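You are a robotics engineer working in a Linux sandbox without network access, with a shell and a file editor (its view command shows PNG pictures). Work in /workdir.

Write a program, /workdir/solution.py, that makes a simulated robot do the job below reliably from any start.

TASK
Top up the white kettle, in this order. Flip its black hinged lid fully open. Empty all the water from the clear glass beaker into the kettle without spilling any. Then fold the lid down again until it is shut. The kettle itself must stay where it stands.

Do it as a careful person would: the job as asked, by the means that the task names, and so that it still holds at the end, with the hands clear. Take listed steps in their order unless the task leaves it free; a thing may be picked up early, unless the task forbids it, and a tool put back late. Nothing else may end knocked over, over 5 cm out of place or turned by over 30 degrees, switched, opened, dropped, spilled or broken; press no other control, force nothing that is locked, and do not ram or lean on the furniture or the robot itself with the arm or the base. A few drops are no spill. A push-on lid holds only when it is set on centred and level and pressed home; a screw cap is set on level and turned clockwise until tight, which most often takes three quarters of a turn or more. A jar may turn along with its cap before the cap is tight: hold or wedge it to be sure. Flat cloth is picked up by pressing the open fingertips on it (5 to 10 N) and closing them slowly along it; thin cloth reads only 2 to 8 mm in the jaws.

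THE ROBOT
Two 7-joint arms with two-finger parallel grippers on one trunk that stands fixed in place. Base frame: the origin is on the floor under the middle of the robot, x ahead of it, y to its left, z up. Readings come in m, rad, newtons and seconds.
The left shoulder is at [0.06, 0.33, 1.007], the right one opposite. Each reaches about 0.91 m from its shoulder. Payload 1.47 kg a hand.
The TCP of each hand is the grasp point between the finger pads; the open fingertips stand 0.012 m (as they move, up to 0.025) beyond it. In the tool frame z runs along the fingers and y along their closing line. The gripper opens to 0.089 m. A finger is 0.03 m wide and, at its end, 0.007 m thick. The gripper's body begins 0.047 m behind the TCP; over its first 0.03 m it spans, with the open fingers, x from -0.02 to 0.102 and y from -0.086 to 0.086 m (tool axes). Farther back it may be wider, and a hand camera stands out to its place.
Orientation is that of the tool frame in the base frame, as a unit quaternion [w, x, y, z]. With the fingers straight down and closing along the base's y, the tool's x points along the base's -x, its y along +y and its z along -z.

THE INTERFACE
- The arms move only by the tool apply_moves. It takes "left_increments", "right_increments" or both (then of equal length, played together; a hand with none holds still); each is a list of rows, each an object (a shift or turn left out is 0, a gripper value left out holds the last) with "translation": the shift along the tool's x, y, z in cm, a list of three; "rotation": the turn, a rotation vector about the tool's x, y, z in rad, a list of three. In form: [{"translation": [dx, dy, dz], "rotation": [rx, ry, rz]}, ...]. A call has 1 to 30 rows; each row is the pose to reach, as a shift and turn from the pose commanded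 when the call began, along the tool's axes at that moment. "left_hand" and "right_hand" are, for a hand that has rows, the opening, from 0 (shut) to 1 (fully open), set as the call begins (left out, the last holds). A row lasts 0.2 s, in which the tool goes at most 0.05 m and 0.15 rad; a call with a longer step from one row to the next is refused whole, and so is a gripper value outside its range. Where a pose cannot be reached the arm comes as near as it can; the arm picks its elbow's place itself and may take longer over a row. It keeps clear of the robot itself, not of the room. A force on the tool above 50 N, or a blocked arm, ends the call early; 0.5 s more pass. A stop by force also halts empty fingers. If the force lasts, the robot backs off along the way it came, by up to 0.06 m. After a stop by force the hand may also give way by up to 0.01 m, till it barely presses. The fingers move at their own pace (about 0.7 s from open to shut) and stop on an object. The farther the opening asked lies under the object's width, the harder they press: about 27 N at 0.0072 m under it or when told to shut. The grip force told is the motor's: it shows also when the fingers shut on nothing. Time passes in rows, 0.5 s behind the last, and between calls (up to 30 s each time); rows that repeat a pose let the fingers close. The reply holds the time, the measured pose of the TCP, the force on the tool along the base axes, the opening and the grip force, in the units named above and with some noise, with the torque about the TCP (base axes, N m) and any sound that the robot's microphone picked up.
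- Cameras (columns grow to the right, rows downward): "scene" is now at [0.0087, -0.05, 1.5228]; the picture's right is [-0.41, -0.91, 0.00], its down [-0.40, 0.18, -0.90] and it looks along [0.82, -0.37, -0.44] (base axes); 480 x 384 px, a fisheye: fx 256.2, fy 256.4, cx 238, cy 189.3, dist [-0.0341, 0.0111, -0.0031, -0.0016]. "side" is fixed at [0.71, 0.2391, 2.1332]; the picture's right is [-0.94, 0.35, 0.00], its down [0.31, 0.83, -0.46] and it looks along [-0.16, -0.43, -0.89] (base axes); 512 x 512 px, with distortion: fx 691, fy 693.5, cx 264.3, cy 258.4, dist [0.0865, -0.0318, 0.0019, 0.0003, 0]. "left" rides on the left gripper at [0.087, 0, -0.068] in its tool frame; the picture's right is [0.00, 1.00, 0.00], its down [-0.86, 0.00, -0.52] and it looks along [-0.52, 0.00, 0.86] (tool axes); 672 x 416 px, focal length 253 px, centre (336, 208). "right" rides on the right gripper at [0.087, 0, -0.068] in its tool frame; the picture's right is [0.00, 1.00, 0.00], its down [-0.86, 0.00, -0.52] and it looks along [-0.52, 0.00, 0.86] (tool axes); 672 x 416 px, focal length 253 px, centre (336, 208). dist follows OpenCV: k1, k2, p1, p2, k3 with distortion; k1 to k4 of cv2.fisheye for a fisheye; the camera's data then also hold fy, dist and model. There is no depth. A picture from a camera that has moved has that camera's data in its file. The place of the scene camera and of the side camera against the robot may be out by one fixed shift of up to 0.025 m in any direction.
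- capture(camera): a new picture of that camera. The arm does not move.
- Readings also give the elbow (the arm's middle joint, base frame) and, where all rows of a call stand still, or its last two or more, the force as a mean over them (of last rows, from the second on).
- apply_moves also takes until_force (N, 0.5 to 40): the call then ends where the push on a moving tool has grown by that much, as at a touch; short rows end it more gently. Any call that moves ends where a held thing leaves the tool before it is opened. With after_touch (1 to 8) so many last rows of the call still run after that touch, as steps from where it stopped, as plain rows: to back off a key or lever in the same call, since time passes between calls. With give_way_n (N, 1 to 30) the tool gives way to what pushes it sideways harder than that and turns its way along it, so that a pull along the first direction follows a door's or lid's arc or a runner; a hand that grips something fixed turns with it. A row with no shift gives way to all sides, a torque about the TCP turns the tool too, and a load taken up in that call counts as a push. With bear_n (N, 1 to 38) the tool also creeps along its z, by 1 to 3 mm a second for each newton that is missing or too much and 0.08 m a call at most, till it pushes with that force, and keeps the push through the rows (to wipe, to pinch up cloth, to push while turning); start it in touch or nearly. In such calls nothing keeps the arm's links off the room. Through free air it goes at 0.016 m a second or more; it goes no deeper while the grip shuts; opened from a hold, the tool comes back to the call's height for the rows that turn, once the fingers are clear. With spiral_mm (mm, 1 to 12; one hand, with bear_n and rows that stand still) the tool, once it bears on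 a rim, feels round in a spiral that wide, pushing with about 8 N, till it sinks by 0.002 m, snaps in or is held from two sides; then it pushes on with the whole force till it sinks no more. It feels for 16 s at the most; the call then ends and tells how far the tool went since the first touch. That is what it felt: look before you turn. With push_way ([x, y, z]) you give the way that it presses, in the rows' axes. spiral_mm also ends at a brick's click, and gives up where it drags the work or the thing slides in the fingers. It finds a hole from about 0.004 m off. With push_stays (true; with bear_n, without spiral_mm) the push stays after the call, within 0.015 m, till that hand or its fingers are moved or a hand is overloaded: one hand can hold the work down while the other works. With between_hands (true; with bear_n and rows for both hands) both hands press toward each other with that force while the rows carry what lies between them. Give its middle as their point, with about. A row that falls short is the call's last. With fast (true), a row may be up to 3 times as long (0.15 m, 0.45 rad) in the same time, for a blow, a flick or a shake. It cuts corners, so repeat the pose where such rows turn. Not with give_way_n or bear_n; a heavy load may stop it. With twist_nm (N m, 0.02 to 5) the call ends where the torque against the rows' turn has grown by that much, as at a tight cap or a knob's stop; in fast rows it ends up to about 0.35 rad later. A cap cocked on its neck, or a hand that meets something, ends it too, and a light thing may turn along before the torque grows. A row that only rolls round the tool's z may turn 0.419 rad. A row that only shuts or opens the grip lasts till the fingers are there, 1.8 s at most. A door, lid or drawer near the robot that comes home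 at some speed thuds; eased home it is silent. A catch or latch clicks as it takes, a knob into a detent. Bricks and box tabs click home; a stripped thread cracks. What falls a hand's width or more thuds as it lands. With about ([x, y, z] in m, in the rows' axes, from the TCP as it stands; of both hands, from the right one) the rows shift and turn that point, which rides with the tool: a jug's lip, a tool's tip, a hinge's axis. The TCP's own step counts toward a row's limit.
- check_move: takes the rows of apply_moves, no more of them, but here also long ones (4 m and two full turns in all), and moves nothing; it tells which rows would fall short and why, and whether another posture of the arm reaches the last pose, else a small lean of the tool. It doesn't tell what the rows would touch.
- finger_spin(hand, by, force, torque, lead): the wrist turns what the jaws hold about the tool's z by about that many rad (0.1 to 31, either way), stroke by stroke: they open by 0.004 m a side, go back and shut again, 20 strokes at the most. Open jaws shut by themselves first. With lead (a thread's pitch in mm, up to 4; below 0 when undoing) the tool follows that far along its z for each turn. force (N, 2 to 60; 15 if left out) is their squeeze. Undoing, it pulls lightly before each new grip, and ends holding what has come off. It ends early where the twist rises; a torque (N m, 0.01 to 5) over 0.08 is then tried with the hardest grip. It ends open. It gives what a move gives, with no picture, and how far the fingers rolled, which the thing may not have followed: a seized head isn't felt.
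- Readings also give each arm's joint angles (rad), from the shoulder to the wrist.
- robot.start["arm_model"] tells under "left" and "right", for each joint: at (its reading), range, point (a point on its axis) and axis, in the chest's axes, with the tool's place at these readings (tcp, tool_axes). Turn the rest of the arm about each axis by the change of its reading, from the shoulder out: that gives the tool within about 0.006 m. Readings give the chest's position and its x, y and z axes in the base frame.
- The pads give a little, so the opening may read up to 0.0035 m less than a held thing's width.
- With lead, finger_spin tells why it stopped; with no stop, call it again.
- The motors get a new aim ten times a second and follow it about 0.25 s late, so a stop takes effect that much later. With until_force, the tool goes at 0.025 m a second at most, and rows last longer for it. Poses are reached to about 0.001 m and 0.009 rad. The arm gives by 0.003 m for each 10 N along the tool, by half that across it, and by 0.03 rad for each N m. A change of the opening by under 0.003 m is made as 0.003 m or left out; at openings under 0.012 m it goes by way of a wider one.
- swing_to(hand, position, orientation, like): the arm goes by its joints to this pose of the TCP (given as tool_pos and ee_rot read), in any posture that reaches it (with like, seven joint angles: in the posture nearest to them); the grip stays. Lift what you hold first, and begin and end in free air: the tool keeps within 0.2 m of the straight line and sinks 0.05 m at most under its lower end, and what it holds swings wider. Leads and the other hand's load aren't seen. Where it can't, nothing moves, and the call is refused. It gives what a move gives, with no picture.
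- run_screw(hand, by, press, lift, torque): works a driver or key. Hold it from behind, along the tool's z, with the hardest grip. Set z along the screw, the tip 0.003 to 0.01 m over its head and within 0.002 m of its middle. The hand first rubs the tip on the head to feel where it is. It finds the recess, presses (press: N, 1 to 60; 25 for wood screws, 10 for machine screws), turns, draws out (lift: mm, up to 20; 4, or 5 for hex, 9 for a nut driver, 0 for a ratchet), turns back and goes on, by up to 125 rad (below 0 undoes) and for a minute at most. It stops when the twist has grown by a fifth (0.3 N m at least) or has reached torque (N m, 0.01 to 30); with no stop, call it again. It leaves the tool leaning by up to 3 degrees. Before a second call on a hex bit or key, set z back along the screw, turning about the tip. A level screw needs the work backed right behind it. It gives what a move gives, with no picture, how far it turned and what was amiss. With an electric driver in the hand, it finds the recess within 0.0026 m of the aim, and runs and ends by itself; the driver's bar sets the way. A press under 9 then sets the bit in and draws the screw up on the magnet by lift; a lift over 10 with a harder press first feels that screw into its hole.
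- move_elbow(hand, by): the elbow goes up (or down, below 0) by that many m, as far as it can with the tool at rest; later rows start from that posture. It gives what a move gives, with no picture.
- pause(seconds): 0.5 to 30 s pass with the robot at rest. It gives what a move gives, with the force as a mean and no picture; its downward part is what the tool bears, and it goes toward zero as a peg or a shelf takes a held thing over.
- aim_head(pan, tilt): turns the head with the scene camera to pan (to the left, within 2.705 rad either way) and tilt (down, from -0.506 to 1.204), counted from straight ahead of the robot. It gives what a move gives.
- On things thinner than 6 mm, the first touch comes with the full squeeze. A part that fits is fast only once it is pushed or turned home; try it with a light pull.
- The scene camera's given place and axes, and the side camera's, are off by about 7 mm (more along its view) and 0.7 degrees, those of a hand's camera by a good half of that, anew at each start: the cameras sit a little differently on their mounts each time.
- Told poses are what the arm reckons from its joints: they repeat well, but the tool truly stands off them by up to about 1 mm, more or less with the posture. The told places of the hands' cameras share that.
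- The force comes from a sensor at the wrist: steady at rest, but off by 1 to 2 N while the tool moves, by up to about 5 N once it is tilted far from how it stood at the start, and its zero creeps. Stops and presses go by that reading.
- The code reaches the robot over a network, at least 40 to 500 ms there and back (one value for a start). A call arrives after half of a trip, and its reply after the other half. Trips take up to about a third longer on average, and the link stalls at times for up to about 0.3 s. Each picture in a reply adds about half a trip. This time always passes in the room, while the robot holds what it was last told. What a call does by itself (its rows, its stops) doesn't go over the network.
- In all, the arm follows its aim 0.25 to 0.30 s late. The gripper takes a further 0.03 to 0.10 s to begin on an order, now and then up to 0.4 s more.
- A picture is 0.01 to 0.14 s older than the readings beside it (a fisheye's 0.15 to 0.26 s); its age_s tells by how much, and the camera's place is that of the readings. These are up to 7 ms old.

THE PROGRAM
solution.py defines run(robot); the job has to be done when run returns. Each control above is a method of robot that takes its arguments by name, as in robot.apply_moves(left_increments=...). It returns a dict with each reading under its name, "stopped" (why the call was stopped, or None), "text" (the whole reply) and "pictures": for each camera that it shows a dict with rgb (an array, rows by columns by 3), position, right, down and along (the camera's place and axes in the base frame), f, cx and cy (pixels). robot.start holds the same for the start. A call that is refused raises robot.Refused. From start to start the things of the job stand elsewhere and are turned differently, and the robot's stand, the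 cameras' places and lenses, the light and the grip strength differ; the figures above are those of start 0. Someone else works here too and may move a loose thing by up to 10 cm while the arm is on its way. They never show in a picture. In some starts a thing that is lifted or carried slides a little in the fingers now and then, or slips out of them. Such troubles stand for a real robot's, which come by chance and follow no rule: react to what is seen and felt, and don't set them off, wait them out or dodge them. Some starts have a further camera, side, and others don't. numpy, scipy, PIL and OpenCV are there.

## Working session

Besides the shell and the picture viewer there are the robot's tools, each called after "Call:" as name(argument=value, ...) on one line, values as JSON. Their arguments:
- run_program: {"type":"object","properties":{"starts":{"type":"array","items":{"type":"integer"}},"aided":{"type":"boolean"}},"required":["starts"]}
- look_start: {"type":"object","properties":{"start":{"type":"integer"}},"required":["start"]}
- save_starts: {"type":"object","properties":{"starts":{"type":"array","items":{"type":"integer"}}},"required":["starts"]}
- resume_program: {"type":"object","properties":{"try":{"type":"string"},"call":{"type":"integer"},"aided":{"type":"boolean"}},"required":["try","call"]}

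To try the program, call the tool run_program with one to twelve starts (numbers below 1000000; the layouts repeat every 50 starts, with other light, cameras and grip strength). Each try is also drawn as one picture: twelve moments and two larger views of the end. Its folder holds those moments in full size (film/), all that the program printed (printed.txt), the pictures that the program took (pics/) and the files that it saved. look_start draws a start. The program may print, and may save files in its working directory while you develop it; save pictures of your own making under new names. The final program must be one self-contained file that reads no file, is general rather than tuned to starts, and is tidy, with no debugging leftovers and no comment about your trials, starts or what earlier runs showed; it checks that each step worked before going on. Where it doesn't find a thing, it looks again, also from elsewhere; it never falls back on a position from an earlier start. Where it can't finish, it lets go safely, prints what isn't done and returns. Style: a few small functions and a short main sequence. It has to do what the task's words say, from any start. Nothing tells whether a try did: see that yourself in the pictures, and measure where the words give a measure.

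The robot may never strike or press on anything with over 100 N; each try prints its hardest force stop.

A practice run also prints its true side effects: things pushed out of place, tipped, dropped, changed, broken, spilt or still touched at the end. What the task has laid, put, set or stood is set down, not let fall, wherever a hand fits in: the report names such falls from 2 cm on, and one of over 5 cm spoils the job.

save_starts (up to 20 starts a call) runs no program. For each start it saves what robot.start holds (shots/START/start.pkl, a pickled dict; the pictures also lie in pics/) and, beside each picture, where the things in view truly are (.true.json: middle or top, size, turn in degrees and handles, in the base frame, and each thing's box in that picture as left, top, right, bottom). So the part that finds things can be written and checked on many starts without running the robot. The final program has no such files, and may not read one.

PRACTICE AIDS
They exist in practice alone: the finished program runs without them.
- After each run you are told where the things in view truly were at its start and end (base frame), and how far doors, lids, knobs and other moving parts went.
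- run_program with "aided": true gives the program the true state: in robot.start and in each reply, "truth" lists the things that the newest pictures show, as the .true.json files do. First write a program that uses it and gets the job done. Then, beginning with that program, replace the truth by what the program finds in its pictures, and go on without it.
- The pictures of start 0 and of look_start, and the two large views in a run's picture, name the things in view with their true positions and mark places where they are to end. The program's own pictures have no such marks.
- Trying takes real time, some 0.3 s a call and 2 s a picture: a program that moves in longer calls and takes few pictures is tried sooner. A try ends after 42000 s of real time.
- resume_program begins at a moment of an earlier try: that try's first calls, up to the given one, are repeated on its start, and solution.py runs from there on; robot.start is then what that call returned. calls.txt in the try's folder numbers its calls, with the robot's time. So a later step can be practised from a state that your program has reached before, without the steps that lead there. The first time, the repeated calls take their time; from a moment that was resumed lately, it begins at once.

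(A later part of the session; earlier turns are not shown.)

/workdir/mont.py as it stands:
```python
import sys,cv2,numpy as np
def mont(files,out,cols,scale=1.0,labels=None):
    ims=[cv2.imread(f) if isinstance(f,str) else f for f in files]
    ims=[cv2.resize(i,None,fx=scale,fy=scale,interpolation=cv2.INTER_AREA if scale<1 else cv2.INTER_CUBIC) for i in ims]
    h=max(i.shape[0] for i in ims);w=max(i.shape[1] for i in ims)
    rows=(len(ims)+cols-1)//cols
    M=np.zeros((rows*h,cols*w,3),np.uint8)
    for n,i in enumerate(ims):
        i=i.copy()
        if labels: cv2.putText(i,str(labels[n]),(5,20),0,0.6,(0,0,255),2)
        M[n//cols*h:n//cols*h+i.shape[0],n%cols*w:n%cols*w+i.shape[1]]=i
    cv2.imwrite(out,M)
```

```bash
cd /workdir; cat src/c_plan.py src/d_see.py
```

```text
# ---------------------------------------------------------------- planning

def lifted(pose, height):
    return shift(z=np.maximum(height - pose[..., Z, 3], 0)) @ pose


LID_BOUNDS = [(-4, 4), (0, 1.65), (0, 1.65), (0.05, 0.6)]


def knob_hold(kettle, style, angle):
    """Tool pose on the knob with the lid at angle. The style gives the fingers' heading over the lid
    and their pitch with it shut and open: the knob pivots between the pads by the difference."""
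    heading, shut, opened, _ = style
    pitch = shut + (opened - shut) * angle / LID_OPEN
    return lid_frame(kettle, angle) @ shift(*KNOB) @ aim(heading, pitch) @ shift(0.006, 0, -0.019)


def knob_route(home, kettle, style, angle):
    """The stops from home to the knob."""
    hold = knob_hold(kettle, style, angle)
    near = shift(*0.02 * lid_frame(kettle, angle)[:3, Z]) @ hold @ shift(z=-0.04)
    return [home, blend(lifted(near @ shift(z=-0.03), 1.2 + 0.1 * np.sin(angle)), home, style[3]), near, hold]


def plan_lid(arm, kettle, start, end, others):
    """The best style for this arm to take the lid from start to end, as (cost, style)."""
    joints, home = arm.raised(kettle)

    def cost_of(style):
        come = legs(knob_route(home, kettle, style, start), 6)
        leave = legs(knob_route(home, kettle, style, end)[::-1], 6)
        angles = np.linspace(start, end, 8)
        arc = np.stack([knob_hold(kettle, style, angle) for angle in angles], 1)
        near = np.min([clearance(arc[:, [i]], hand_balls(JAWS_ROUND_KNOB, False), kettle_solids(kettle, angle) + others)
                       for i, angle in enumerate(angles)], 0)
        far = np.minimum(clearance(come[:, :12], hand_balls(JAW_SPAN), kettle_solids(kettle, start) + others),
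                         clearance(leave[:, 5:], hand_balls(JAWS_ROUND_KNOB), kettle_solids(kettle, end) + others))
        path = np.concatenate([come[:, 1::2], arc, leave[:, 1::2]], 1)
        strain = arm.rehearse(path, kettle_solids(kettle) + others, joints)
        return strain + crowding(near + 0.004) + crowding(far) + 3 * (style[1] - style[2]) ** 2

    return search(cost_of, LID_BOUNDS)


PRESS_BOUNDS = [(-1.3, 1.3), (0.1, 1.2), (0.05, 0.6)]


def press_route(arm, home, kettle, style):
    """The stops from home till the shut fingertips lie on top of the kettle's handle."""
    facing, pitch, detour = style
    top = (kettle @ shift(*HANDLE_TOP))[:3, 3]
    press = shift(*top) @ aim(bearing(top - arm.shoulder) + facing, pitch) @ shift(0.015, 0, -0.025)
    return [home, blend(lifted(press, 1.22), home, detour), shift(z=0.04) @ press, press]


def plan_press(arm, kettle, others):
    """The best style for this arm to hold the kettle down and leave the knob free, as (cost, style)."""
    joints, home = arm.raised(kettle)
    solids = kettle_solids(kettle, 0) + others

    def cost_of(style):
        come = legs(press_route(arm, home, kettle, style), 4)
        room = np.minimum(clearance(come[:, :8], hand_balls(0), solids), clearance(come, hand_balls(0, False), solids))
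        from_knob = clearance(come[:, -1:], hand_balls(0, False), [cylinder(kettle, KNOB[0], 0, 0.2, 0.5, 0.05)])
        return arm.rehearse(come, solids, joints) + crowding(room + 0.01) + crowding(from_knob) + 0.3 * style[0] ** 2

    return search(cost_of, PRESS_BOUNDS)


def plan_two_hands(puller, presser, kettle, others):
    """The best styles to undo the catch with one arm while the other holds the kettle down."""
    press_cost, press_style = plan_press(presser, kettle, others)
    press = press_route(presser, presser.raised(kettle)[1], kettle, press_style)[-1]
    pull_cost, pull_style = plan_lid(puller, kettle, 0, LID_FREE, others + hand_solids(press))
    return press_cost + pull_cost, pull_style, press_style


POUR_BOUNDS = [(-2, 2), (-1, 1), (-1.8, 1.8), (0.015, 0.15), (-0.014, 0), (-0.15, 0.15), (-0.15, 0.15), (0, 0.12)]
GRASP_BOUNDS = [(-1.2, 1.2), (rad(20), rad(42))]


def tipped(arm, kettle, style, tilt):
    """Pose of the beaker with its lip over the kettle's mouth. The style gives the hand's heading, its
    swivel while tipping, the lip's place on the rim, its least height and its shift toward the spout."""
    facing, swivel, lip, least, aside = style[:5]
    heading = bearing(kettle[:3, 3] - arm.shoulder) + facing + lip + swivel * (tilt / rad(70) - 1)
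    height = np.maximum(least, 0.016 + min(0.05 / np.tan(tilt), BEAKER_HEIGHT * np.cos(tilt)))
    throw = STREAM_SPEED * np.sqrt(2 * height / 9.81)
    mouth = kettle @ shift(aside, 0, KETTLE_HEIGHT + height) @ turn(Z, heading - bearing(kettle[:3, X]))
    return mouth @ shift(-throw / 2) @ turn(Y, tilt) @ shift(-BEAKER_RADIUS) @ turn(Z, -lip)


def carry_route(arm, beaker, kettle, style):
    """The beaker's stops from its place on the bench to the start of the pour."""
    first = tipped(arm, kettle, style, FIRST_TILT)
    high = lifted(beaker, BENCH_Z + KETTLE_HEIGHT + BEAKER_HEIGHT + 0.02 + style[7])
    level = first @ turn(Z, style[2]) @ turn(Y, -FIRST_TILT) @ turn(Z, -style[2])
    return [beaker, high, lifted(shift(style[5], style[6]) @ level, high[..., Z, 3]), first]


def grasp(arm, beaker, facing, pitch):
    """The beaker's pose turned with its x away from the hand, and the tool's pose in that frame."""
    turned = shift(*beaker[:3, 3]) @ turn(Z, bearing(beaker[:3, 3] - arm.shoulder) + facing)
    to_rim = BEAKER_RADIUS * np.cos(pitch) + GRIP_DEPTH * np.sin(pitch)
    return turned, shift(z=-GRIP_DEPTH) @ aim(0, pitch) @ shift(z=0.042 - to_rim)    # rim just off the palm


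def grasp_route(home, hold):
    near = shift(z=0.02) @ hold @ shift(z=-0.085)
    return [home, blend(lifted(near, 1.2), home, 0.15), near, hold]


def plan_pour(arm, beaker, kettle, others):
    """The best way for this arm to take the beaker and pour, as (cost, facing, pitch and pouring style).
    It leaves room for the beaker to slide down in the fingers."""
    joints, home = arm.raised(beaker)
    solids = kettle_solids(kettle, LID_OPEN) + others

    def room(glass, grip):
        return np.minimum(clearance(glass @ grip, hand_balls(2 * BEAKER_RADIUS), solids),
                          clearance(glass, glass_balls(), solids))

    def cost_of(settings):
        (turned, grip), style = grasp(arm, beaker, *settings[:2]), settings[2:]
        come, stops = legs(grasp_route(home, turned @ grip), 6), carry_route(arm, turned, kettle, style)
        carry = np.concatenate([legs(stops[:2], 6), legs(stops[1:3], 18), legs(stops[2:], 6)], 1)
        pour = np.stack([tipped(arm, kettle, style, tilt) for tilt in np.linspace(FIRST_TILT, FULL_TILT, 9)], 1)
        grip = grip[:, None]
        path = np.concatenate([come[:, 1::2], carry[:, 1::2] @ grip, pour[:, 1:] @ grip], 1)
        rooms = [clearance(come, hand_balls(JAW_SPAN), solids) + 0.005, room(carry[:, 2:-2], grip) - 0.005,
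                 np.minimum(room(pour, grip), room(pour, shift(z=0.015) @ grip))]
        return (arm.rehearse(path, solids, joints) + sum(map(crowding, rooms)) + 0.3 * settings[0] ** 2
                + 40 * style[3] + 0.5 * style[1] ** 2 + 3 * np.hypot(style[5], style[6]) + 3 * style[7])

    return search(cost_of, GRASP_BOUNDS + POUR_BOUNDS)


def overlook(arm, target, aside):
    """A tool pose whose camera looks steeply down on the target."""
    heading, height = bearing(target[:3, 3] - arm.shoulder) + aside, BENCH_Z + 0.48
    back = (height - target[Z, 3]) / np.tan(rad(72))
    return shift(*target[:2, 3], height) @ turn(Z, heading) @ shift(-back) @ aim(0, rad(41)) @ shift(*-CAMERA[:3, 3])


# ---------------------------------------------------------------- seeing

CAMERA = shift(0.087, 0, -0.068) @ turn(Y, -0.543) @ turn(Z, np.pi / 2)     # in the tool frame


def edge_map(grey):
    """Brightness slopes, scaled so that every clear edge peaks near 1 and can be felt from a few pixels off."""
    total = 0
    for blur, share in ((1.0, 0.65), (3.0, 0.35)):
        slope = np.dstack(np.gradient(cv2.GaussianBlur(grey, (0, 0), blur))[::-1])
        strongest = cv2.dilate(np.linalg.norm(slope, axis=2), np.ones((int(4 * blur) + 1,) * 2))
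        total = total + share * slope / (strongest[..., None] + 0.02 / blur)
    return total.astype(np.float32)


class View:
    """A hand camera's picture. The offset tells how far the camera sits from its told place."""

    def __init__(self, picture, offset, opening=None):
        told = np.eye(4)
        told[:3] = np.column_stack([picture[name] for name in ("right", "down", "along", "position")])
        self.tool, self.pose = told @ np.linalg.inv(CAMERA), told @ shift(*offset)
        self.focal, self.centre = picture["f"], np.array([picture["cx"], picture["cy"]]) - 0.5
        rgb = picture["rgb"].astype(np.float32)
        self.colour = rgb / np.maximum(np.percentile(rgb[:250], 85, axis=(0, 1)), 30).astype(np.float32)
        self.tinted = np.float32(np.ptp(cv2.blur(self.colour, (3, 3)), axis=2) > 0.13)
        self.clear = np.ones(rgb.shape[:2], np.float32)
        if opening is not None:
            self.hide_hand(opening)
        self.edges = np.dstack([edge_map(self.colour[..., 0]) * self.clear[..., None], self.clear])

    def hide_hand(self, opening):
        y, tip = opening / 2 - 0.002, fingertip(opening) + 0.002
        finger = np.array([(x, y + out, z) for x in (-0.017, 0.017)
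                           for out, z in ((0, tip), (0.011, tip), (0, tip - 0.065), (0.045, tip - 0.065))])
        for side in (1, -1):
            corners = self.pixels(place(self.tool, finger * (1, side, 1)))[0]
            cv2.fillConvexPoly(self.clear, cv2.convexHull(np.int32(corners)), 0)
        self.clear[-25:] = 0

    def pixels(self, points):
        """Where the points show in the picture, and the pixels to a metre there."""
        local = (points - self.pose[:3, 3]) @ self.pose[:3, :3]
        scale = self.focal / np.maximum(local[..., 2:], 0.01)
        return self.centre + local[..., :2] * scale, scale

    @staticmethod
    def pick(image, pixels):
        """The image's values at these pixels; zero outside of it."""
        flat = np.float32(np.clip(pixels, -9, 9999)).reshape(-1, 1, 2)
        values = [cv2.remap(image, part, None, cv2.INTER_LINEAR) for part in np.array_split(flat, len(flat) // 30000 + 1)]
        return np.concatenate(values).reshape(pixels.shape[:-1] + image.shape[2:])

    def at(self, image, points):
        return self.pick(image, self.pixels(points)[0])

    def outline(self, curve, thickness=0.0):
        """For each point of a curve, how clearly the picture is darker to its left than to its right:
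        above zero on such an edge, below zero off it, and zero out of sight."""
        pixels, scale = self.pixels(curve)
        right = np.gradient(pixels, axis=-2)[..., ::-1] * (-1, 1)
        right /= np.linalg.norm(right, axis=-1, keepdims=True) + 1e-9
        edges = self.pick(self.edges, pixels + right * thickness * scale)
        return (edges[..., :2] * right).sum(-1) - 0.15 * edges[..., 2]


def camera_offset(pictures, opening):
    """How far a hand's camera sits from its told place, by the outline of its own open fingers."""
    view = View({**pictures[0], "rgb": np.max([picture["rgb"] for picture in pictures], 0)}, (0, 0, 0))
    curves = [line(*ends) + (0, opening / 2, 0) for ends in [
        ((-0.0146, 0, -0.02), (-0.0146, 0, 0.009)), ((-0.013, 0, 0.0111), (0.0146, 0, 0.0111)),     # pad
        ((0.015, 0.0025, 0.0108), (0.015, 0.0074, 0.0108)), ((0.015, 0.0074, 0.01), (0.015, 0.0074, -0.002)),
        ((0.015, 0.0083, -0.006), (0.015, 0.0083, -0.02))]]
    curves = [curve[::-1] for curve in curves] + [curve * (1, -1, 1) for curve in curves]

    def cost_of(offset):
        tool = view.pose @ shift(*-offset) @ np.linalg.inv(CAMERA)
        return -np.concatenate([view.outline(place(tool, curve)) for curve in curves], -1).mean(-1)

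    return search(cost_of, [(-0.012, 0.012), (-0.012, 0.012), (-0.02, 0.02)], count=4000)[1]
```

```bash
cd /workdir; cat src/e_find.py src/f_scene.py
```

```text
def bench_grid(around=None):
    """Level frames on the bench: coarse all round the robot, or fine round a pose."""
    if around is None:
        return shift(*np.mgrid[-0.4:1.1:0.007, -1.1:1.1:0.007], BENCH_Z)
    return shift(*around[:2, 3]) @ shift(*np.mgrid[-0.14:0.14:0.0025, -0.14:0.14:0.0025], BENCH_Z)


def peaks(grid, score, count):
    """The frames within the arms' reach where the score has its highest local maxima."""
    reach = np.hypot(grid[..., X, 3], np.abs(grid[..., Y, 3]) - 0.33)
    top = (score == ndimage.maximum_filter(score, 7)) & (reach < 0.95)
    return grid[top][np.argsort(-score[top])[:count]]


MOUTH = ring(LID_RADIUS - 0.004, KETTLE_HEIGHT + 0.002, 32, 2.4)


def kettle_match(view, kettle, lid_angle):
    """How well the picture shows the dark lid, mouth, spout and handle of a kettle that stands like this."""
    spout = line((-0.044, 0.032, 0.197), (-0.076, 0, 0.197), (-0.044, -0.032, 0.197))
    handle = line((0.075, 0, 0.184), (0.1, 0, 0.183), (0.114, 0, 0.176), (0.123, 0, 0.155), (0.122, 0, 0.07), count=4)
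    lid, opened = lid_frame(kettle, lid_angle), np.sin(lid_angle)[..., None]
    top_seen = ((view.pose[:3, 3] - lid[..., :3, 3]) * lid[..., :3, Z]).sum(-1) > 0
    rim = place(lid, np.r_[ring(LID_RADIUS - 0.002, 0.001, 32, 2.4), line((-0.04, 0.03, 0), (-0.04, -0.04, 0), count=7)])
    rim = np.where(top_seen[..., None, None], rim, rim[..., ::-1, :])
    parts = [view.outline(rim, 0.002), opened * view.outline(place(kettle, MOUTH)), view.outline(place(kettle, spout)),
             view.outline(place(kettle, handle), 0.011), view.outline(place(kettle, handle[::-1]), 0.011)]
    return sum(part.sum(-1) for part in parts) / 100


def kettle_places(views, around=None):
    """The likeliest poses of the kettle, best first."""
    grid, disc = bench_grid(around), ring(LID_RADIUS - 0.002, KETTLE_HEIGHT + 0.002, 16)
    places = peaks(grid, sum(view.outline(place(grid, disc)).mean(-1) for view in views), 20)
    poses = places[:, None] @ turn(Z, rad(np.arange(0, 360, 3)))
    match = np.max([sum(kettle_match(view, poses, angle) for view in views) for angle in (0, LID_OPEN)], 0)
    return [poses[i, match[i].argmax()] for i in np.argsort(-match.max(1))[:3]]


def fit_kettle(views, near):
    """The kettle's pose close to the given one and its lid's angle, as (match, pose, angle)."""
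    def pose_of(settings):
        return near @ shift(*settings[:2]) @ turn(Z, settings[2])

    def cost_of(settings):
        return -np.mean([kettle_match(view, pose_of(settings), settings[3]) for view in views], 0)

    angles = rad(np.arange(0, 86))
    angle = angles[cost_of([0, 0, 0, angles]).argmin()]
    bounds = [(-0.015, 0.015), (-0.015, 0.015), (-0.15, 0.15), (max(angle - 0.3, 0), angle + 0.3)]
    cost, best = search(cost_of, bounds, np.r_[0, 0, 0, angle], 1500)
    return -cost, pose_of(best), best[3]


def mouth_missing(view, kettle):
    """Whether the picture shows that the kettle's mouth or its dark, raised lid is not where it should be."""
    x, y = np.mgrid[-0.006:0.007:0.002, -0.006:0.007:0.002]
    mouth = place(kettle @ shift(x, y), MOUTH)
    lid = place(lid_frame(kettle, LID_OPEN), ring(0.035, 0, 48) + (0.012, 0, 0))
    shades = view.at(view.colour[..., 1], lid)[view.at(view.clear, lid) > 0.99]
    return (view.outline(mouth).mean(-1).max() < 0.2 * view.at(view.clear, mouth).mean() - 0.03
            or len(shades) > 5 and np.median(shades) > 0.6)


def beaker_match(view, beaker):
    """How well the picture shows the grey outline of a beaker that stands like this."""
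    eye = view.pose[:3, 3] - beaker[..., :3, 3]
    half = np.arccos(np.minimum(BEAKER_RADIUS / np.hypot(eye[..., X], eye[..., Y]), 1))[..., None]
    along, ones = (np.arange(8) + 0.5) / 8, np.ones(8)
    angle = np.concatenate([half * (2 * along - 1), half * ones, half + 2 * along * (np.pi - half), -half * ones], -1)
    angle, depth = angle + bearing(eye)[..., None], np.r_[ones, 1 - along, 0 * ones, along]    # foot, side, rim, side
    radius = BEAKER_RADIUS - 0.002 * depth
    outline = np.broadcast_arrays(radius * np.cos(angle), radius * np.sin(angle), (0.003 - BEAKER_HEIGHT) * depth)
    return view.outline(beaker[..., None, :3, 3] + np.stack(outline, -1)).mean(-1)


def beaker_places(views, solids, around=None):
    """The likeliest poses of the beaker where none of the solids stands, best first."""
    grid = bench_grid(around) @ shift(z=BEAKER_HEIGHT)
    free = distance(grid[..., :3, 3], solids) > 0.005
    return list(peaks(grid, np.where(free, sum(beaker_match(view, grid) for view in views), -9), 3))


def fit_beaker(views, near):
    """The standing beaker's pose close to the given one, as (match, pose)."""
    cost, best = search(lambda offset: -np.mean([beaker_match(view, shift(*offset) @ near) for view in views], 0),
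                        [(-0.015, 0.015), (-0.015, 0.015)])
    return -cost, shift(*best) @ near


def fit_grip(view, grip):
    """The tool's pose in the frame of the held beaker, which may have slid down, by its faint rim."""
    down, right = np.gradient(cv2.GaussianBlur(view.colour[..., 0], (0, 0), 0.9))
    grain = np.dstack([right ** 2 - down ** 2, 2 * right * down]) / (right ** 2 + down ** 2 + 1e-5)[..., None]

    def along_grain(beaker, radius):
        pixels = view.pixels(place(beaker, ring(radius, 0, 90, 2.4)))[0]
        angle = 2 * bearing(np.gradient(pixels, axis=-2))
        return -(view.pick(grain, pixels) * np.stack([np.cos(angle), np.sin(angle)], -1)).sum(-1).mean(-1)

    def cost_of(slide):
        beaker = view.tool @ np.linalg.inv(grip) @ shift(*slide)
        return 0.5 * along_grain(beaker, BEAKER_RADIUS + 0.003) - along_grain(beaker, BEAKER_RADIUS + 0.0007)

    slide = search(cost_of, [(-0.005, 0.005), (-0.005, 0.005), (-0.03, 0.004)], np.zeros(3), 5000)[1]
    return shift(*-slide) @ grip


def find_clutter(views):
    """Cylinders round bottles, jars and the like: over places that are coloured in every picture of them."""
    x, y, z = np.mgrid[-0.4:1.1:0.01, -1.1:1.1:0.01, 0.06:0.25:0.01]
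    points = np.stack([x, y, BENCH_Z + z], -1)
    seen = sum(view.at(view.clear, points) for view in views)
    tinted = sum(view.at(view.tinted * view.clear, points) for view in views)
    top = np.where((seen > 2.5) & (tinted > 0.85 * seen), z, 0).max(-1)
    labels, count = ndimage.label(top > 0, np.ones((3, 3)))
    solids = []
    for part in (labels == label for label in range(1, count + 1)):
        spots = points[part][:, 0, :2]
        if len(spots) > 3:
            solids.append(cylinder(shift(z=BENCH_Z), *spots.mean(0), 0, top[part].max() + 0.03, 0.038))
    return solids


class Scene:
    """The two arms, and what their cameras have told of the bench."""

    def __init__(self, robot):
        self.arms = [Arm(robot, side) for side in ("left", "right")]
        pan = robot.start["head pan, tilt"][0]
        self.work = 0.7 * np.array([np.cos(pan), np.sin(pan), 0])
        self.views, self.kettle_views, self.clutter = [], [], []
        self.kettle, self.lid, self.beaker = None, 0.0, None
        self.poured = self.latched = False

    def obstacles(self):
        """The clutter that an arm could meet at the kettle or the beaker."""
        return [solid for solid in self.clutter
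                if min(np.linalg.norm((solid[0] - pose)[:2, 3]) for pose in (self.kettle, self.beaker)) < 0.4]

    def bring(self, arm, toward):
        """Raise one arm toward a pose or a heading, with the other parked out of its way."""
        for other in self.arms:
            if other is not arm:
                other.park()
        arm.go_home(toward)

    def sweep(self, spread):
        """Look over the bench with each hand in turn, at these headings from that of the work."""
        self.views = []
        for arm in self.arms:
            middle, pictures = np.clip(arm.outward * bearing(self.work - arm.shoulder), -0.35, 1.4), []
            for heading in np.unique(np.clip(middle + spread, -0.75, 1.8))[::-1]:
                self.bring(arm, arm.outward * heading)
                pictures.append(arm.picture())
            arm.camera_offset = camera_offset(pictures, JAW_SPAN)
            self.views += [View(picture, arm.camera_offset, JAW_SPAN) for picture in pictures]

    def look_down(self, target):
        """Two views of the target from above, by the nearer hand."""
        arm = min(self.arms, key=lambda arm: np.linalg.norm(arm.shoulder - target[:3, 3]))
        self.bring(arm, target)
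        views = []
        for aside in (-0.5, 0.5):
            with suppress(Failed):
                arm.follow(overlook(arm, target, aside))
            views.append(arm.look())
        self.views = self.views + views
        return views

    def glances(self, last, places, height):
        """Views from above, each with the likeliest pose in them: first of where a thing
        was last seen or seems to be, then of where it seems to be after a wider sweep."""
        for wide in (False, True):
            if wide:
                self.sweep(np.arange(-1.5, 1.6, 0.5))
            for hint in places(self.views) if wide or last is None else [last]:
                views = self.look_down(lifted(hint, BENCH_Z + height))
                yield views, places(views, hint)[0]

    def find_kettle(self):
        for views, near in self.glances(self.kettle, kettle_places, KETTLE_HEIGHT):
            match, kettle, lid = fit_kettle(views, near)
            if match > 0.15:
                self.kettle, self.lid, self.kettle_views = kettle, lid if lid > rad(8) else 0.0, views
                return
        raise Failed("the kettle is nowhere to be seen")

    def find_beaker(self):
        def places(views, around=None):
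            self.clutter = find_clutter(self.views)
            return beaker_places(views, self.clutter + kettle_solids(self.kettle), around)

        for views, near in self.glances(self.beaker, places, BEAKER_HEIGHT):
            match, beaker = fit_beaker(views, near)
            if match > 0.3:
                self.beaker = beaker
                return
        raise Failed("no standing beaker is to be seen")

    def confirm_kettle(self, view):
        """Refine the kettle's pose by a close view, which has to show the knob where it is expected."""
        match, kettle, lid = fit_kettle([view], self.kettle)
        moved = (lid_frame(kettle, lid) - lid_frame(self.kettle, self.lid)) @ (*KNOB, 1)
        if match < 0.13 or np.linalg.norm(moved) > 0.018:
            raise Failed("the kettle is no longer where it was seen")
        _, self.kettle, lid = fit_kettle(self.kettle_views + [view], self.kettle)
        if self.lid > LID_FREE:
            self.lid = lid

    def confirm_beaker(self, view):
        match, beaker = fit_beaker([view], self.beaker)
        if match < 0.25:
            raise Failed("the beaker is no longer where it was seen")
        self.beaker = beaker
```

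```bash
cd /workdir; cat src/g_steps.py; cat mk.sh; cat dev/trace.py
```

```text
# ---------------------------------------------------------------- the job

def cheapest(plans, what):
    """Of plans that each begin with their cost, the rest of the best one."""
    cost, *plan = min(plans, key=lambda plan: plan[0])
    if cost > COST_LIMIT:
        raise Failed(f"no arm has a safe way to {what}")
    return plan


def knob_arc(scene, style, start, end):
    """Tool poses that take the lid from one angle to another."""
    angles = np.linspace(start, end, int(abs(end - start) / rad(5)) + 2)[1:]
    return np.array([knob_hold(scene.kettle, style, angle) for angle in angles])


def near_knob(scene, arm, style):
    arm.go_home(scene.kettle)
    arm.follow(legs(knob_route(arm.commanded, scene.kettle, style, scene.lid)[:3], 6))


def take_knob(scene, arm, style):
    arm.jaws(JAWS_ROUND_KNOB)
    arm.follow(knob_route(arm.commanded, scene.kettle, style, scene.lid)[2:], 0.012)
    arm.tare()
    arm.jaws(0.013)
    if not arm.holds_knob():
        raise Failed("the fingers missed the knob")


def leave_knob(scene, arm, style, angle):
    scene.lid = angle
    back = knob_route(arm.raised(scene.kettle)[1], scene.kettle, style, angle)[2::-1]
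    arm.jaws(JAWS_ROUND_KNOB)
    arm.follow(back[0], 0.015)
    arm.follow(legs(back, 6))
    arm.jaws(JAW_SPAN)


def grip_lid(scene, end):
    """Take the knob with the arm that can best turn the lid to end. Returns that arm and its style."""
    others = scene.obstacles() + beaker_solids(scene.beaker)
    style, arm = cheapest([(*plan_lid(arm, scene.kettle, scene.lid, end, others), arm) for arm in scene.arms],
                          "turn the lid")
    scene.bring(arm, scene.kettle)
    near_knob(scene, arm, style)
    scene.confirm_kettle(arm.look())
    take_knob(scene, arm, style)
    return arm, style


def pull_free(scene, arm, limit):
    """Pull at the knob of the lowered lid with up to limit. Returns whether the lid came out of its catch."""
    pull = arm.strain(knob_way(scene.kettle, LID_AJAR), limit, 0.009)
    if not arm.holds_knob():
        raise Failed("the knob slipped out of the fingers")
    return pull < 6


def lift_lid(scene):
    """Pull the lid up to its stop. Returns False, with the lid let go, if the kettle would rise with it."""
    arm, style = grip_lid(scene, LID_OPEN)
    if scene.lid < LID_FREE and not pull_free(scene, arm, SAFE_PULL):
        arm.steer(knob_hold(scene.kettle, style, scene.lid), 0.004)
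        leave_knob(scene, arm, style, scene.lid)
        return False
    arm.steer(knob_arc(scene, style, max(scene.lid, LID_FREE), LID_OPEN - rad(6)))
    arm.tare()
    arm.steer(knob_hold(scene.kettle, style, LID_OPEN - rad(2)))
    way = knob_way(scene.kettle, LID_OPEN)
    arm.strain(way, 1.6, 0.006)
    arm.steer(shift(*-0.002 * way) @ arm.commanded)
    leave_knob(scene, arm, style, LID_OPEN)
    return True


def undo_catch(scene):
    """Pull the lid out of a stiff catch while the other hand holds the kettle down by its handle."""
    others = scene.obstacles() + beaker_solids(scene.beaker)
    style, press_style, arm, helper = cheapest([(*plan_two_hands(*pair, scene.kettle, others), *pair)
                                                for pair in (scene.arms, scene.arms[::-1])], "hold the kettle down")
    scene.bring(helper, scene.kettle)
    helper.jaws(0)
    route = press_route(helper, helper.commanded, scene.kettle, press_style)
    helper.follow(legs(route[:3], 6))
    helper.tare()
    if not helper.feel(shift(z=-0.015) @ route[3], 3) or helper.strain(DOWN, 20, 0.01) < 15:
        raise Failed("the helping hand found no hold on the handle")
    near_knob(scene, arm, style)
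    take_knob(scene, arm, style)
    freed = pull_free(scene, arm, FULL_FORCE)
    arm.steer(knob_hold(scene.kettle, style, LID_AJAR + rad(1) if freed else 0), 0.004)
    leave_knob(scene, arm, style, LID_AJAR)
    arm.park()
    helper.follow(route[2], 0.015)
    helper.follow(legs(route[2::-1], 6))
    helper.jaws(JAW_SPAN)
    if not freed:
        raise Failed("the catch does not give")


def survey(scene):
    for arm in scene.arms:
        arm.park()
    scene.sweep(np.array([-0.4, 0, 0.4]))
    scene.find_kettle()
    scene.find_beaker()


def open_lid(scene):
    if scene.lid > LID_OPEN - rad(4):
        return
    if not lift_lid(scene):
        undo_catch(scene)
        lift_lid(scene)
    scene.find_kettle()
    if scene.lid <= LID_OPEN - rad(4):
        raise Failed(f"the lid stands at only {np.degrees(scene.lid):.0f} degrees")


def take_beaker(scene):
    """Grip the beaker. Returns the arm, the beaker's pose, the tool's pose in its frame and the pouring style."""
    settings, arm = cheapest([(*plan_pour(arm, scene.beaker, scene.kettle, scene.obstacles()), arm)
                              for arm in scene.arms], "pour")
    scene.bring(arm, scene.beaker)
    beaker, grip = grasp(arm, scene.beaker, *settings[:2])
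    arm.follow(legs(grasp_route(arm.commanded, beaker @ grip)[:3], 6))
    scene.confirm_beaker(arm.look())
    beaker, grip = grasp(arm, scene.beaker, *settings[:2])
    arm.follow(grasp_route(arm.commanded, beaker @ grip)[2:], 0.015)
    arm.jaws(2 * BEAKER_RADIUS - 0.015)
    if not arm.holds_beaker():
        raise Failed("the fingers missed the beaker")
    return arm, beaker, grip, settings[2:]


def tip_out(arm, path):
    """Tip the beaker along the path, let it drain and come back; twice unless it has got lighter."""
    arm.follow(path[0], 0.01)
    full = arm.rest(1)[Z]
    for _ in range(2):
        if not arm.play(path[1:]):
            raise Failed(f"the pour broke off ({arm.reply['stopped'] or 'out of reach'})")
        arm.rest(2.5)
        arm.follow(path[::-1])
        if arm.rest(1)[Z] > full + 0.25:
            return
    print("The beaker was turned over twice, though its weight hardly changed.")


def put_back(arm, path, grip):
    """Carry the beaker back along its path from wherever it is, set it down by touch and let go."""
    nearest = np.linalg.norm(path @ grip - arm.commanded, axis=(1, 2)).argmin()
    arm.follow(path[max(nearest, 2):1:-1] @ grip, 0.03, 0.1)
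    hold = path[0] @ fit_grip(arm.look(), grip)
    arm.follow(shift(z=0.022) @ hold, 0.02)
    if not arm.feel(shift(z=-0.02) @ hold, 2):
        raise Failed("the beaker did not come to stand")
    arm.jaws(JAW_SPAN)
    back = grasp_route(arm.raised(path[0])[1], arm.commanded)[2::-1]
    arm.follow(back[0], 0.015)
    arm.follow(legs(back, 6))


def empty_beaker(scene):
    if scene.poured:
        return
    open_lid(scene)
    scene.find_beaker()
    arm, beaker, grip, style = take_beaker(scene)
    stops = carry_route(arm, beaker, scene.kettle, style)
    pour = np.array([tipped(arm, scene.kettle, style, tilt) for tilt in np.linspace(FIRST_TILT, FULL_TILT, 16)])
    try:
        for stop in stops[1:]:
            arm.follow(legs([arm.commanded @ np.linalg.inv(grip), stop], 6) @ grip, 0.02, 0.07)
            view = arm.look()
            grip = fit_grip(view, grip)
            if not arm.holds_beaker() or grip[Z, 3] > -0.012:
                raise Failed("the beaker is sliding out of the fingers")
        if mouth_missing(view, scene.kettle):
            raise Failed("the kettle's mouth is not under the beaker")
        tip_out(arm, pour @ grip)
        scene.poured = True
    finally:
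        arm.rest()
        if arm.holds_beaker():
            put_back(arm, np.r_[beaker[None], legs(stops, 6), pour[1:]], grip)


def shut_lid(scene):
    scene.find_kettle()
    if scene.lid or not scene.latched:
        arm, style = grip_lid(scene, 0)
        arm.steer(knob_arc(scene, style, scene.lid, LID_AJAR))
        push = arm.strain(-knob_way(scene.kettle, 0), FULL_FORCE, 0.03)
        scene.latched = arm.clicked or push > FULL_FORCE
        arm.steer(knob_hold(scene.kettle, style, 0))
        leave_knob(scene, arm, style, 0.0)
        scene.find_kettle()
    if scene.lid or not scene.latched:
        raise Failed("the lid has not clicked shut")


def clear_hands(scene):
    for arm in scene.arms:
        arm.park()


def attempt(scene, step, refused):
    """Do a step. After a failure let go, look at the kettle anew and try again. Returns whether it worked."""
    for retry in range(4):
        try:
            if retry and scene.beaker is not None:
                scene.find_kettle()
            step(scene)
            return True
        except (Failed, refused) as reason:
            print(f"{step.__name__}: {reason}")
            for arm in scene.arms:
                with suppress(refused):
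                    arm.withdraw()
    return False


def run(robot):
    scene = Scene(robot)
    steps = [survey, open_lid, empty_beaker, shut_lid, clear_hands]
    while steps and attempt(scene, steps[0], robot.Refused):
        steps.pop(0)
    print("Not done: " + ", ".join(step.__name__ for step in steps) if steps else "The kettle is topped up and shut.")
#!/bin/bash
cd /workdir; cat src/[a-y]_*.py > solution.py; for f in "$@"; do cat dev/$f.py >> solution.py; done; python -m pyflakes solution.py 2>/dev/null; python -c "import ast;ast.parse(open('solution.py').read())"; wc -l solution.py; date +%T


import pickle
PICS=[]; _T={}
np.set_printoptions(precision=3,suppress=True,linewidth=200)
def _wrap(o,name,f):
    g=getattr(o,name) if not isinstance(o,dict) else o[name]
    def w(*a,**k):
        r=g(*a,**k); f(r,*a,**k); return r
    w.__name__=name
    o.__setitem__(name,w) if isinstance(o,dict) else setattr(o,name,w)
def _pic(r,arm):
    PICS.append(dict(r,cam=arm.side,opening=float(arm.read('opening')),tag='%d'%len(PICS),offset=arm.camera_offset,time=arm.reply['time_s'])); pickle.dump(PICS,open('pics.pkl','wb'))
_wrap(Arm,'picture',_pic)
def _play(r,arm,poses,**k):
    m=np.linalg.norm(arm.pose[:3,3]-poses[-1,:3,3]); _T.setdefault('f',[]).append(arm.read('wrist_force'))
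    if (not r and not ('until_force' in k and arm.reply['stopped'])) or (m>0.009 and r and len(poses)>1): print('  !',arm.side,'%.0fs miss %.1f'%(arm.reply['time_s'],m*1000),arm.reply['stopped'],[arm.reply[x] for x in arm.reply if 'reach' in x],arm.read('wrist_force'))
    if _T.get('watch') and 'truth' in arm.reply:
        T={t['name']:t for t in arm.robot.capture(camera='scene')['truth']}; _T['w'].append((T.get('kettle lid',{}).get('now'),T.get('kettle',{}).get('centre'),T.get('kettle',{}).get('yaw')))
    if arm.reply.get('heard') not in (None,'click'): print('  heard',arm.reply['heard'],'%.0fs'%arm.reply['time_s'])
_wrap(Arm,'play',_play)
_s=Arm.strain
def _strain(arm,way,limit,travel):
    _T['f']=[]; _T['w']=[]; _T['watch']=limit<5; p=arm.pose[:3,3]; r=_s(arm,way,limit,travel); _T['watch']=False; F=arm.idle_force-np.array(_T['f'])
    print('  strain',arm.side[0],limit,'click' if arm.clicked else '','went %.0f:'%((arm.pose[:3,3]-p)@way*1000),' '.join('%.1f'%z if limit<5 else '%.0f'%z for z in F@way),'side %.0f'%np.linalg.norm(np.cross(F[-1],way)),[w[0] for w in _T['w']] or '')
    return r
Arm.strain=_strain
_k=lambda k:'(%.3f %.3f %.1f)'%(k[0,3],k[1,3],np.degrees(bearing(k[:3,0])))
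G=globals()
_wrap(G,'fit_kettle',lambda r,v,n:print('  K%d %.2f %s lid %.1f'%(len(v),r[0],_k(r[1]),np.degrees(r[2]))))
_wrap(G,'fit_beaker',lambda r,v,n:print('  B%d %.2f'%(len(v),r[0]),r[1][:2,3]))
_wrap(G,'fit_grip',lambda r,v,g:print('  slid',((g-r)[:3,3]*1000).round()))
_wrap(G,'cheapest',lambda r,p,w:print('  plan',w,np.round([x[0] for x in p],1),[x.side[0] if isinstance(x,Arm) else x.round(2).tolist() for x in r]))
_wrap(G,'attempt',lambda r,s,st,_:print(st.__name__,r,'%.0fs'%max(a.reply['time_s'] for a in s.arms),flush=True))
```

```bash
cd /workdir; cat dev/sub.py; cat dev/tgrip.py; cat dev/lib.py; ls runs; tail -120 runs/029/printed.txt 2>/dev/null | head -5; ls runs/029
```

```text
def sub(f,*pairs):
    s=open('/workdir/'+f).read()
    for a,b in pairs:
        assert a in s,a
        s=s.replace(a,b)
    open('/workdir/'+f,'w').write(s)
from lib import *
D=pickle.load(open('held.pkl','rb'))
def scorer(view,grip,wo=0.5,eps=1e-5):
    down, right = np.gradient(cv2.GaussianBlur(view.colour[..., 0], (0, 0), 0.9))
    grain = np.dstack([right ** 2 - down ** 2, 2 * right * down]) / (right ** 2 + down ** 2 + eps)[..., None]
    def along_grain(beaker, radius):
        pixels = view.pixels(place(beaker, ring(radius, 0, 90, 2.4)))[0]
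        angle = 2 * bearing(np.gradient(pixels, axis=-2))
        return -(view.pick(grain, pixels) * np.stack([np.cos(angle), np.sin(angle)], -1)).sum(-1).mean(-1)
    def cost_of(slide):
        beaker = view.tool @ np.linalg.inv(grip) @ shift(*slide)
        return wo * along_grain(beaker, BEAKER_RADIUS + 0.003) - along_grain(beaker, BEAKER_RADIUS + 0.0007)
    return cost_of
if __name__=='__main__':
  for d in D:
    out=d['name'].ljust(26)+str((d['true']*1000).round()).ljust(18)
    for gain in(1,1.15,1.3):
        rgb=np.clip(d['pic']['rgb']*float(gain),0,255).astype(np.uint8); v=View({**d['pic'],'rgb':rgb},d['offset'],d['opening'])
        c,s=search(scorer(v,d['grip']),[(-0.005, 0.005), (-0.005, 0.005), (-0.03, 0.004)], np.zeros(3), 5000)
        e=(s-d['true'])[2]*1000
        out+='| g%2.0f %.2f e%4.0f %s'%(100*(rgb.min(2)>250).mean(),-c,e,'*' if abs(e)>4 else ' ')
    print(out)
import sys,glob,pickle,json,time
sys.path.insert(0,'/workdir')
for f in sorted(glob.glob('/workdir/src/[a-y]_*.py')): exec(compile(open(f).read(),f,'exec'))
from mont import mont
from scipy import optimize
np.set_printoptions(precision=3,suppress=True,linewidth=180)
def shot(s):
    d=pickle.load(open(f'/workdir/shots/{s}/start.pkl','rb')); T={}
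    for f in glob.glob(f'/workdir/shots/{s}/pics/*.true.json'):
        for t in json.load(open(f))['things']: T[t['name']]=t
    return d,T
def true_poses(T):
    l=T['kettle lid']; yaw=rad(T['kettle']['yaw']); p=np.array(l['pivot'])
    k=shift(p[0],p[1],0.9)@turn(Z,yaw)@shift(-HINGE[0]); b=T['glass beaker']['centre']
    return k,shift(b[0],b[1],b[2]+0.046)
class Fake:
    def __init__(s,d): s.start=d
def load(run):
    P=pickle.load(open(glob.glob(f'/workdir/runs/{run}/pics.pkl')[0],'rb')); T={}
    s=int(glob.glob(f'/workdir/runs/{run}')[0].split('start')[-1])
    if s%50<40: T=shot(s%50)[1]
    for p in P:
        T=dict(T); T.update({t['name']:t for t in p['truth'] or []}); p['T']=T; p['K'],p['B']=true_poses(T); p['lid']=rad(T['kettle lid']['now'])
    return P
def proj(p,X):
    d=np.asarray(X)-p['position']; x=d@p['right'];y=d@p['down'];z=d@p['along']
    return np.stack([p['cx']+p['f']*x/z,p['cy']+p['f']*y/z],-1)
def rect(p,frame,xs,ys):
    """picture resampled on the plane z=0 of frame"""
    g=np.stack(np.meshgrid(xs,ys),-1); pts=place(frame,np.c_[g.reshape(-1,2),np.zeros(g[...,0].size)]); uv=proj(p,pts).reshape(g.shape).astype(np.float32)-0.5
    return cv2.remap(p['rgb'][:,:,::-1].copy(),uv[...,0],uv[...,1],cv2.INTER_CUBIC)
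def crop(p,X,size,out=160,stretch=True):
    u=proj(p,X); half=size*p['f']/((X-p['position'])@p['along']); z=out/2/half
    M=np.array([[z,0,-z*(u[0]-0.5-half)],[0,z,-z*(u[1]-0.5-half)]]); im=cv2.warpAffine(p['rgb'][:,:,::-1].copy(),M,(out,out),flags=cv2.INTER_CUBIC)
    if stretch:
        w=np.percentile(im.reshape(-1,3),70,axis=0)+1; im=np.clip((im/w-0.55)/0.55*255,0,255).astype(np.uint8)
    return im,M
RUNS=[r[14:] for r in sorted(glob.glob('/workdir/runs/01[345]_*'))]
import os
OFFS=pickle.load(open('/workdir/dev/offs.pkl','rb'))
def loadv(run,tags=None):
    P=load(run)
    if run not in OFFS:
        OFFS[run]={}
        for side in('left','right'):
            V=[p for p in P if p['tag']=='survey' and p['cam']==side]; OFFS[run][side]=camera_offset(V,V[0]['opening'])
    O=OFFS[run]
    if tags: P=[p for p in P if any(p['tag'].startswith(t) for t in tags)]
    for p in P:
        p['offset']=O[p['cam']]; p['told']=p['position']; p['view']=View(p,O[p['cam']],p['opening']); p['position']=p['view'].pose[:3,3]
    return P
003_start0
004_start0
005_start7
006_start7
007_start7
008_start39
009_start39
010_start39
011_start1
011_start17
012_start17
013_start1
013_start17
014_start0
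014_start13
014_start2
014_start20
014_start21
014_start28
014_start33
014_start36
014_start37
014_start4
014_start6
014_start7
015_start10
015_start11
015_start15
015_start18
015_start22
015_start25
015_start27
015_start29
015_start30
015_start32
015_start38
015_start8
016_start10
017_start10
017_start29
018_start10
018_start29
019_start10
020_start10
021_start10
022_start10
022_start3
022_start5
022_start9
023_start5
024_start5
025_start5
026_start5
027_start5
028_start5
029_start12
029_start17
029_start20
029_start32
029_start36
029_start5
029_start6
029_start8
030_start12ls: cannot access 'runs/029': No such file or directory
```

```bash
cd /workdir; cat runs/029_start17/printed.txt | cut -c1-260 | head -70; tail -30 runs/029_start17/calls.txt | cut -c1-220; cat dev/tall.py
```

```text
  K2 0.41 (0.151 0.643 -78.0) lid 1.8
  B2 0.50 [0.512 0.419]
survey True 51s
  plan turn the lid [ 0.  43.3] [[0.5, 0.87, 0.87, 0.51], 'l']
  K1 0.39 (0.153 0.641 -77.7) lid 1.1
  K3 0.31 (0.151 0.642 -77.9) lid 0.9
  strain l 10  went 2: 0 3 3 7 10 side 4 
  plan hold the kettle down [ 2.  97.5] [[0.88, 1.62, 1.65, 0.11], [-0.01, 0.22, 0.46], 'l', 'r']
  ! right 115s miss 10.3 None ['row 11 (row 11: the arm would meet the other arm; short by 0.004 m and 0.0 rad)'] [1.1 1.2 0.7]
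  strain r 20  went 0: 1 1 1 1 1 1 2 1 1 1 1 1 2 1 2 1 1 1 1 2 2 1 1 1 2 1 1 2 1 1 1 1 1 1 1 1 1 1 1 1 side 0 
open_lid: the helping hand found no hold on the handle
  ! right 161s miss 167.6 None ['row 3 (row 3: the arm would meet the other arm; short by 0.019 m and 0.0 rad)'] [ 1.9  1.3 -0.3]
  K2 0.40 (0.151 0.642 -78.0) lid 2.3
  plan turn the lid [ 0.  42.7] [[0.41, 1.06, 1.06, 0.58], 'l']
  K1 0.34 (0.153 0.640 -77.7) lid 0.0
  K3 0.29 (0.152 0.642 -77.9) lid 1.4
  strain l 10  went 2: 0 3 5 9 10 12 side 5 
  plan hold the kettle down [  2.  101.5] [[0.87, 1.62, 1.65, 0.1], [-0.01, 0.22, 0.6], 'l', 'r']
  ! right 240s miss 10.3 None ['row 11 (row 11: the arm would meet the other arm; short by 0.004 m and 0.0 rad)'] [0.6 1.6 1.9]
  strain r 20  went 0: 3 3 3 3 3 3 3 3 3 3 3 3 3 3 3 3 3 3 3 3 3 3 2 3 3 3 3 3 3 3 3 3 3 3 3 3 3 3 3 3 side 1 
open_lid: the helping hand found no hold on the handle
  ! right 285s miss 167.8 None ['row 3 (row 3: the arm would meet the other arm; short by 0.019 m and 0.0 rad)'] [ 1.5  1.2 -0.6]
  K2 0.40 (0.152 0.643 -78.1) lid 2.0
  plan turn the lid [ 0. 43.] [[0.44, 0.96, 0.96, 0.41], 'l']
  K1 0.36 (0.154 0.641 -77.8) lid 0.8
  K3 0.29 (0.152 0.643 -78.1) lid 1.2
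  strain l 10  went 3: 3 7 9 10 11 side 5 
  plan hold the kettle down [ 1.9 97.8] [[0.86, 1.64, 1.65, 0.05], [-0.01, 0.22, 0.6], 'l', 'r']
  ! right 359s miss 10.5 None ['row 27 (row 27: the arm would meet the other arm; short by 0.004 m and 0.0 rad)'] [1.3 1.3 2.2]
  strain r 20  went 0: 3 3 3 3 3 3 3 3 3 3 3 3 3 3 3 3 3 3 3 3 3 3 3 3 2 3 3 3 3 3 3 3 3 3 3 3 3 3 3 3 side 0 
open_lid: the helping hand found no hold on the handle
  ! right 404s miss 176.8 None ['row 1 (row 1: the arm would meet the other arm; short by 0.005 m and 0.0 rad)'] [ 1.6  1.  -0.1]
  K2 0.40 (0.151 0.644 -77.7) lid 1.9
  plan turn the lid [ 0.  44.5] [[0.34, 0.52, 0.52, 0.6], 'l']
  K1 0.33 (0.153 0.643 -77.3) lid 1.0
  K3 0.33 (0.152 0.644 -77.8) lid 2.8
  strain l 10  went 1: 4 8 11 side 5 
  plan hold the kettle down [ 2.  98.4] [[0.85, 1.64, 1.65, 0.17], [-0.01, 0.21, 0.31], 'l', 'r']
  ! right 478s miss 10.3 None ['row 11 (row 11: the arm would meet the other arm; short by 0.003 m and 0.0 rad)'] [0.6 1.5 2.1]
  strain r 20  went 0: 2 2 2 2 2 2 2 2 2 2 2 2 2 2 2 2 2 2 2 2 2 2 3 2 2 2 2 2 2 2 2 2 2 2 2 2 2 2 2 2 side 1 
open_lid: the helping hand found no hold on the handle
  ! right 522s miss 176.3 None ['row 1 (row 1: the arm would meet the other arm; short by 0.003 m and 0.0 rad)'] [ 1.3  0.7 -0.4]
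open_lid False 524s
Not done: open_lid, empty_beaker, shut_lid, clear_hands
300 494.8 s apply_moves
301 495.7 s apply_moves
302 496.7 s apply_moves
303 497.6 s apply_moves
304 498.5 s apply_moves
305 499.5 s apply_moves
306 500.4 s apply_moves
307 501.4 s apply_moves
308 502.4 s apply_moves
309 503.3 s apply_moves
310 504.2 s apply_moves
311 505.2 s apply_moves
312 506.2 s apply_moves
313 507.1 s apply_moves
314 508.1 s apply_moves
315 509.1 s apply_moves
316 510.0 s apply_moves
317 511.0 s apply_moves
318 511.9 s apply_moves
319 512.9 s apply_moves
320 513.9 s apply_moves
321 514.8 s apply_moves
322 515.8 s apply_moves
323 517.0 s pause
324 517.9 s apply_moves
325 518.9 s apply_moves
326 520.0 s pause
327 521.4 s apply_moves
328 522.3 s apply_moves
329 523.9 s apply_moves
from lib import *
CL={}
if os.path.exists('clutter.pkl'): CL=pickle.load(open('clutter.pkl','rb'))
for s in range(int(sys.argv[1]),40,2):
    d,T=shot(s); K,B=true_poses(T); out=f'{s:2d} yaw {T["kettle"]["yaw"]:4.0f} y {K[1,3]:5.2f} '
    near=[c for c in CL.get(s,[]) if min(np.linalg.norm((c[0]-P)[:2,3]) for P in(K,B))<0.4]
    t=time.time(); arms=[Arm(Fake(d),x) for x in('left','right')]; O=near+beaker_solids(B)
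    out+=' open '+' '.join('%5.1f'%plan_lid(a,K,0,LID_OPEN,O)[0] for a in arms)
    out+=' two '+' '.join('%5.1f'%plan_two_hands(p,q,K,O)[0] for p,q in(arms,arms[::-1]))
    R=[plan_pour(a,B,K,near) for a in arms]; i=np.argmin([r[0] for r in R]); x=R[i][1]
    out+=f' pour {R[0][0]:5.1f} {R[1][0]:5.1f} '+','.join(f'{v:.0f}' for v in np.degrees(x[:5]))+f' H{x[5]:.3f} up{x[9]:.2f}'
    print(out,f'{time.time()-t:.0f}s',len(near),flush=True)
```

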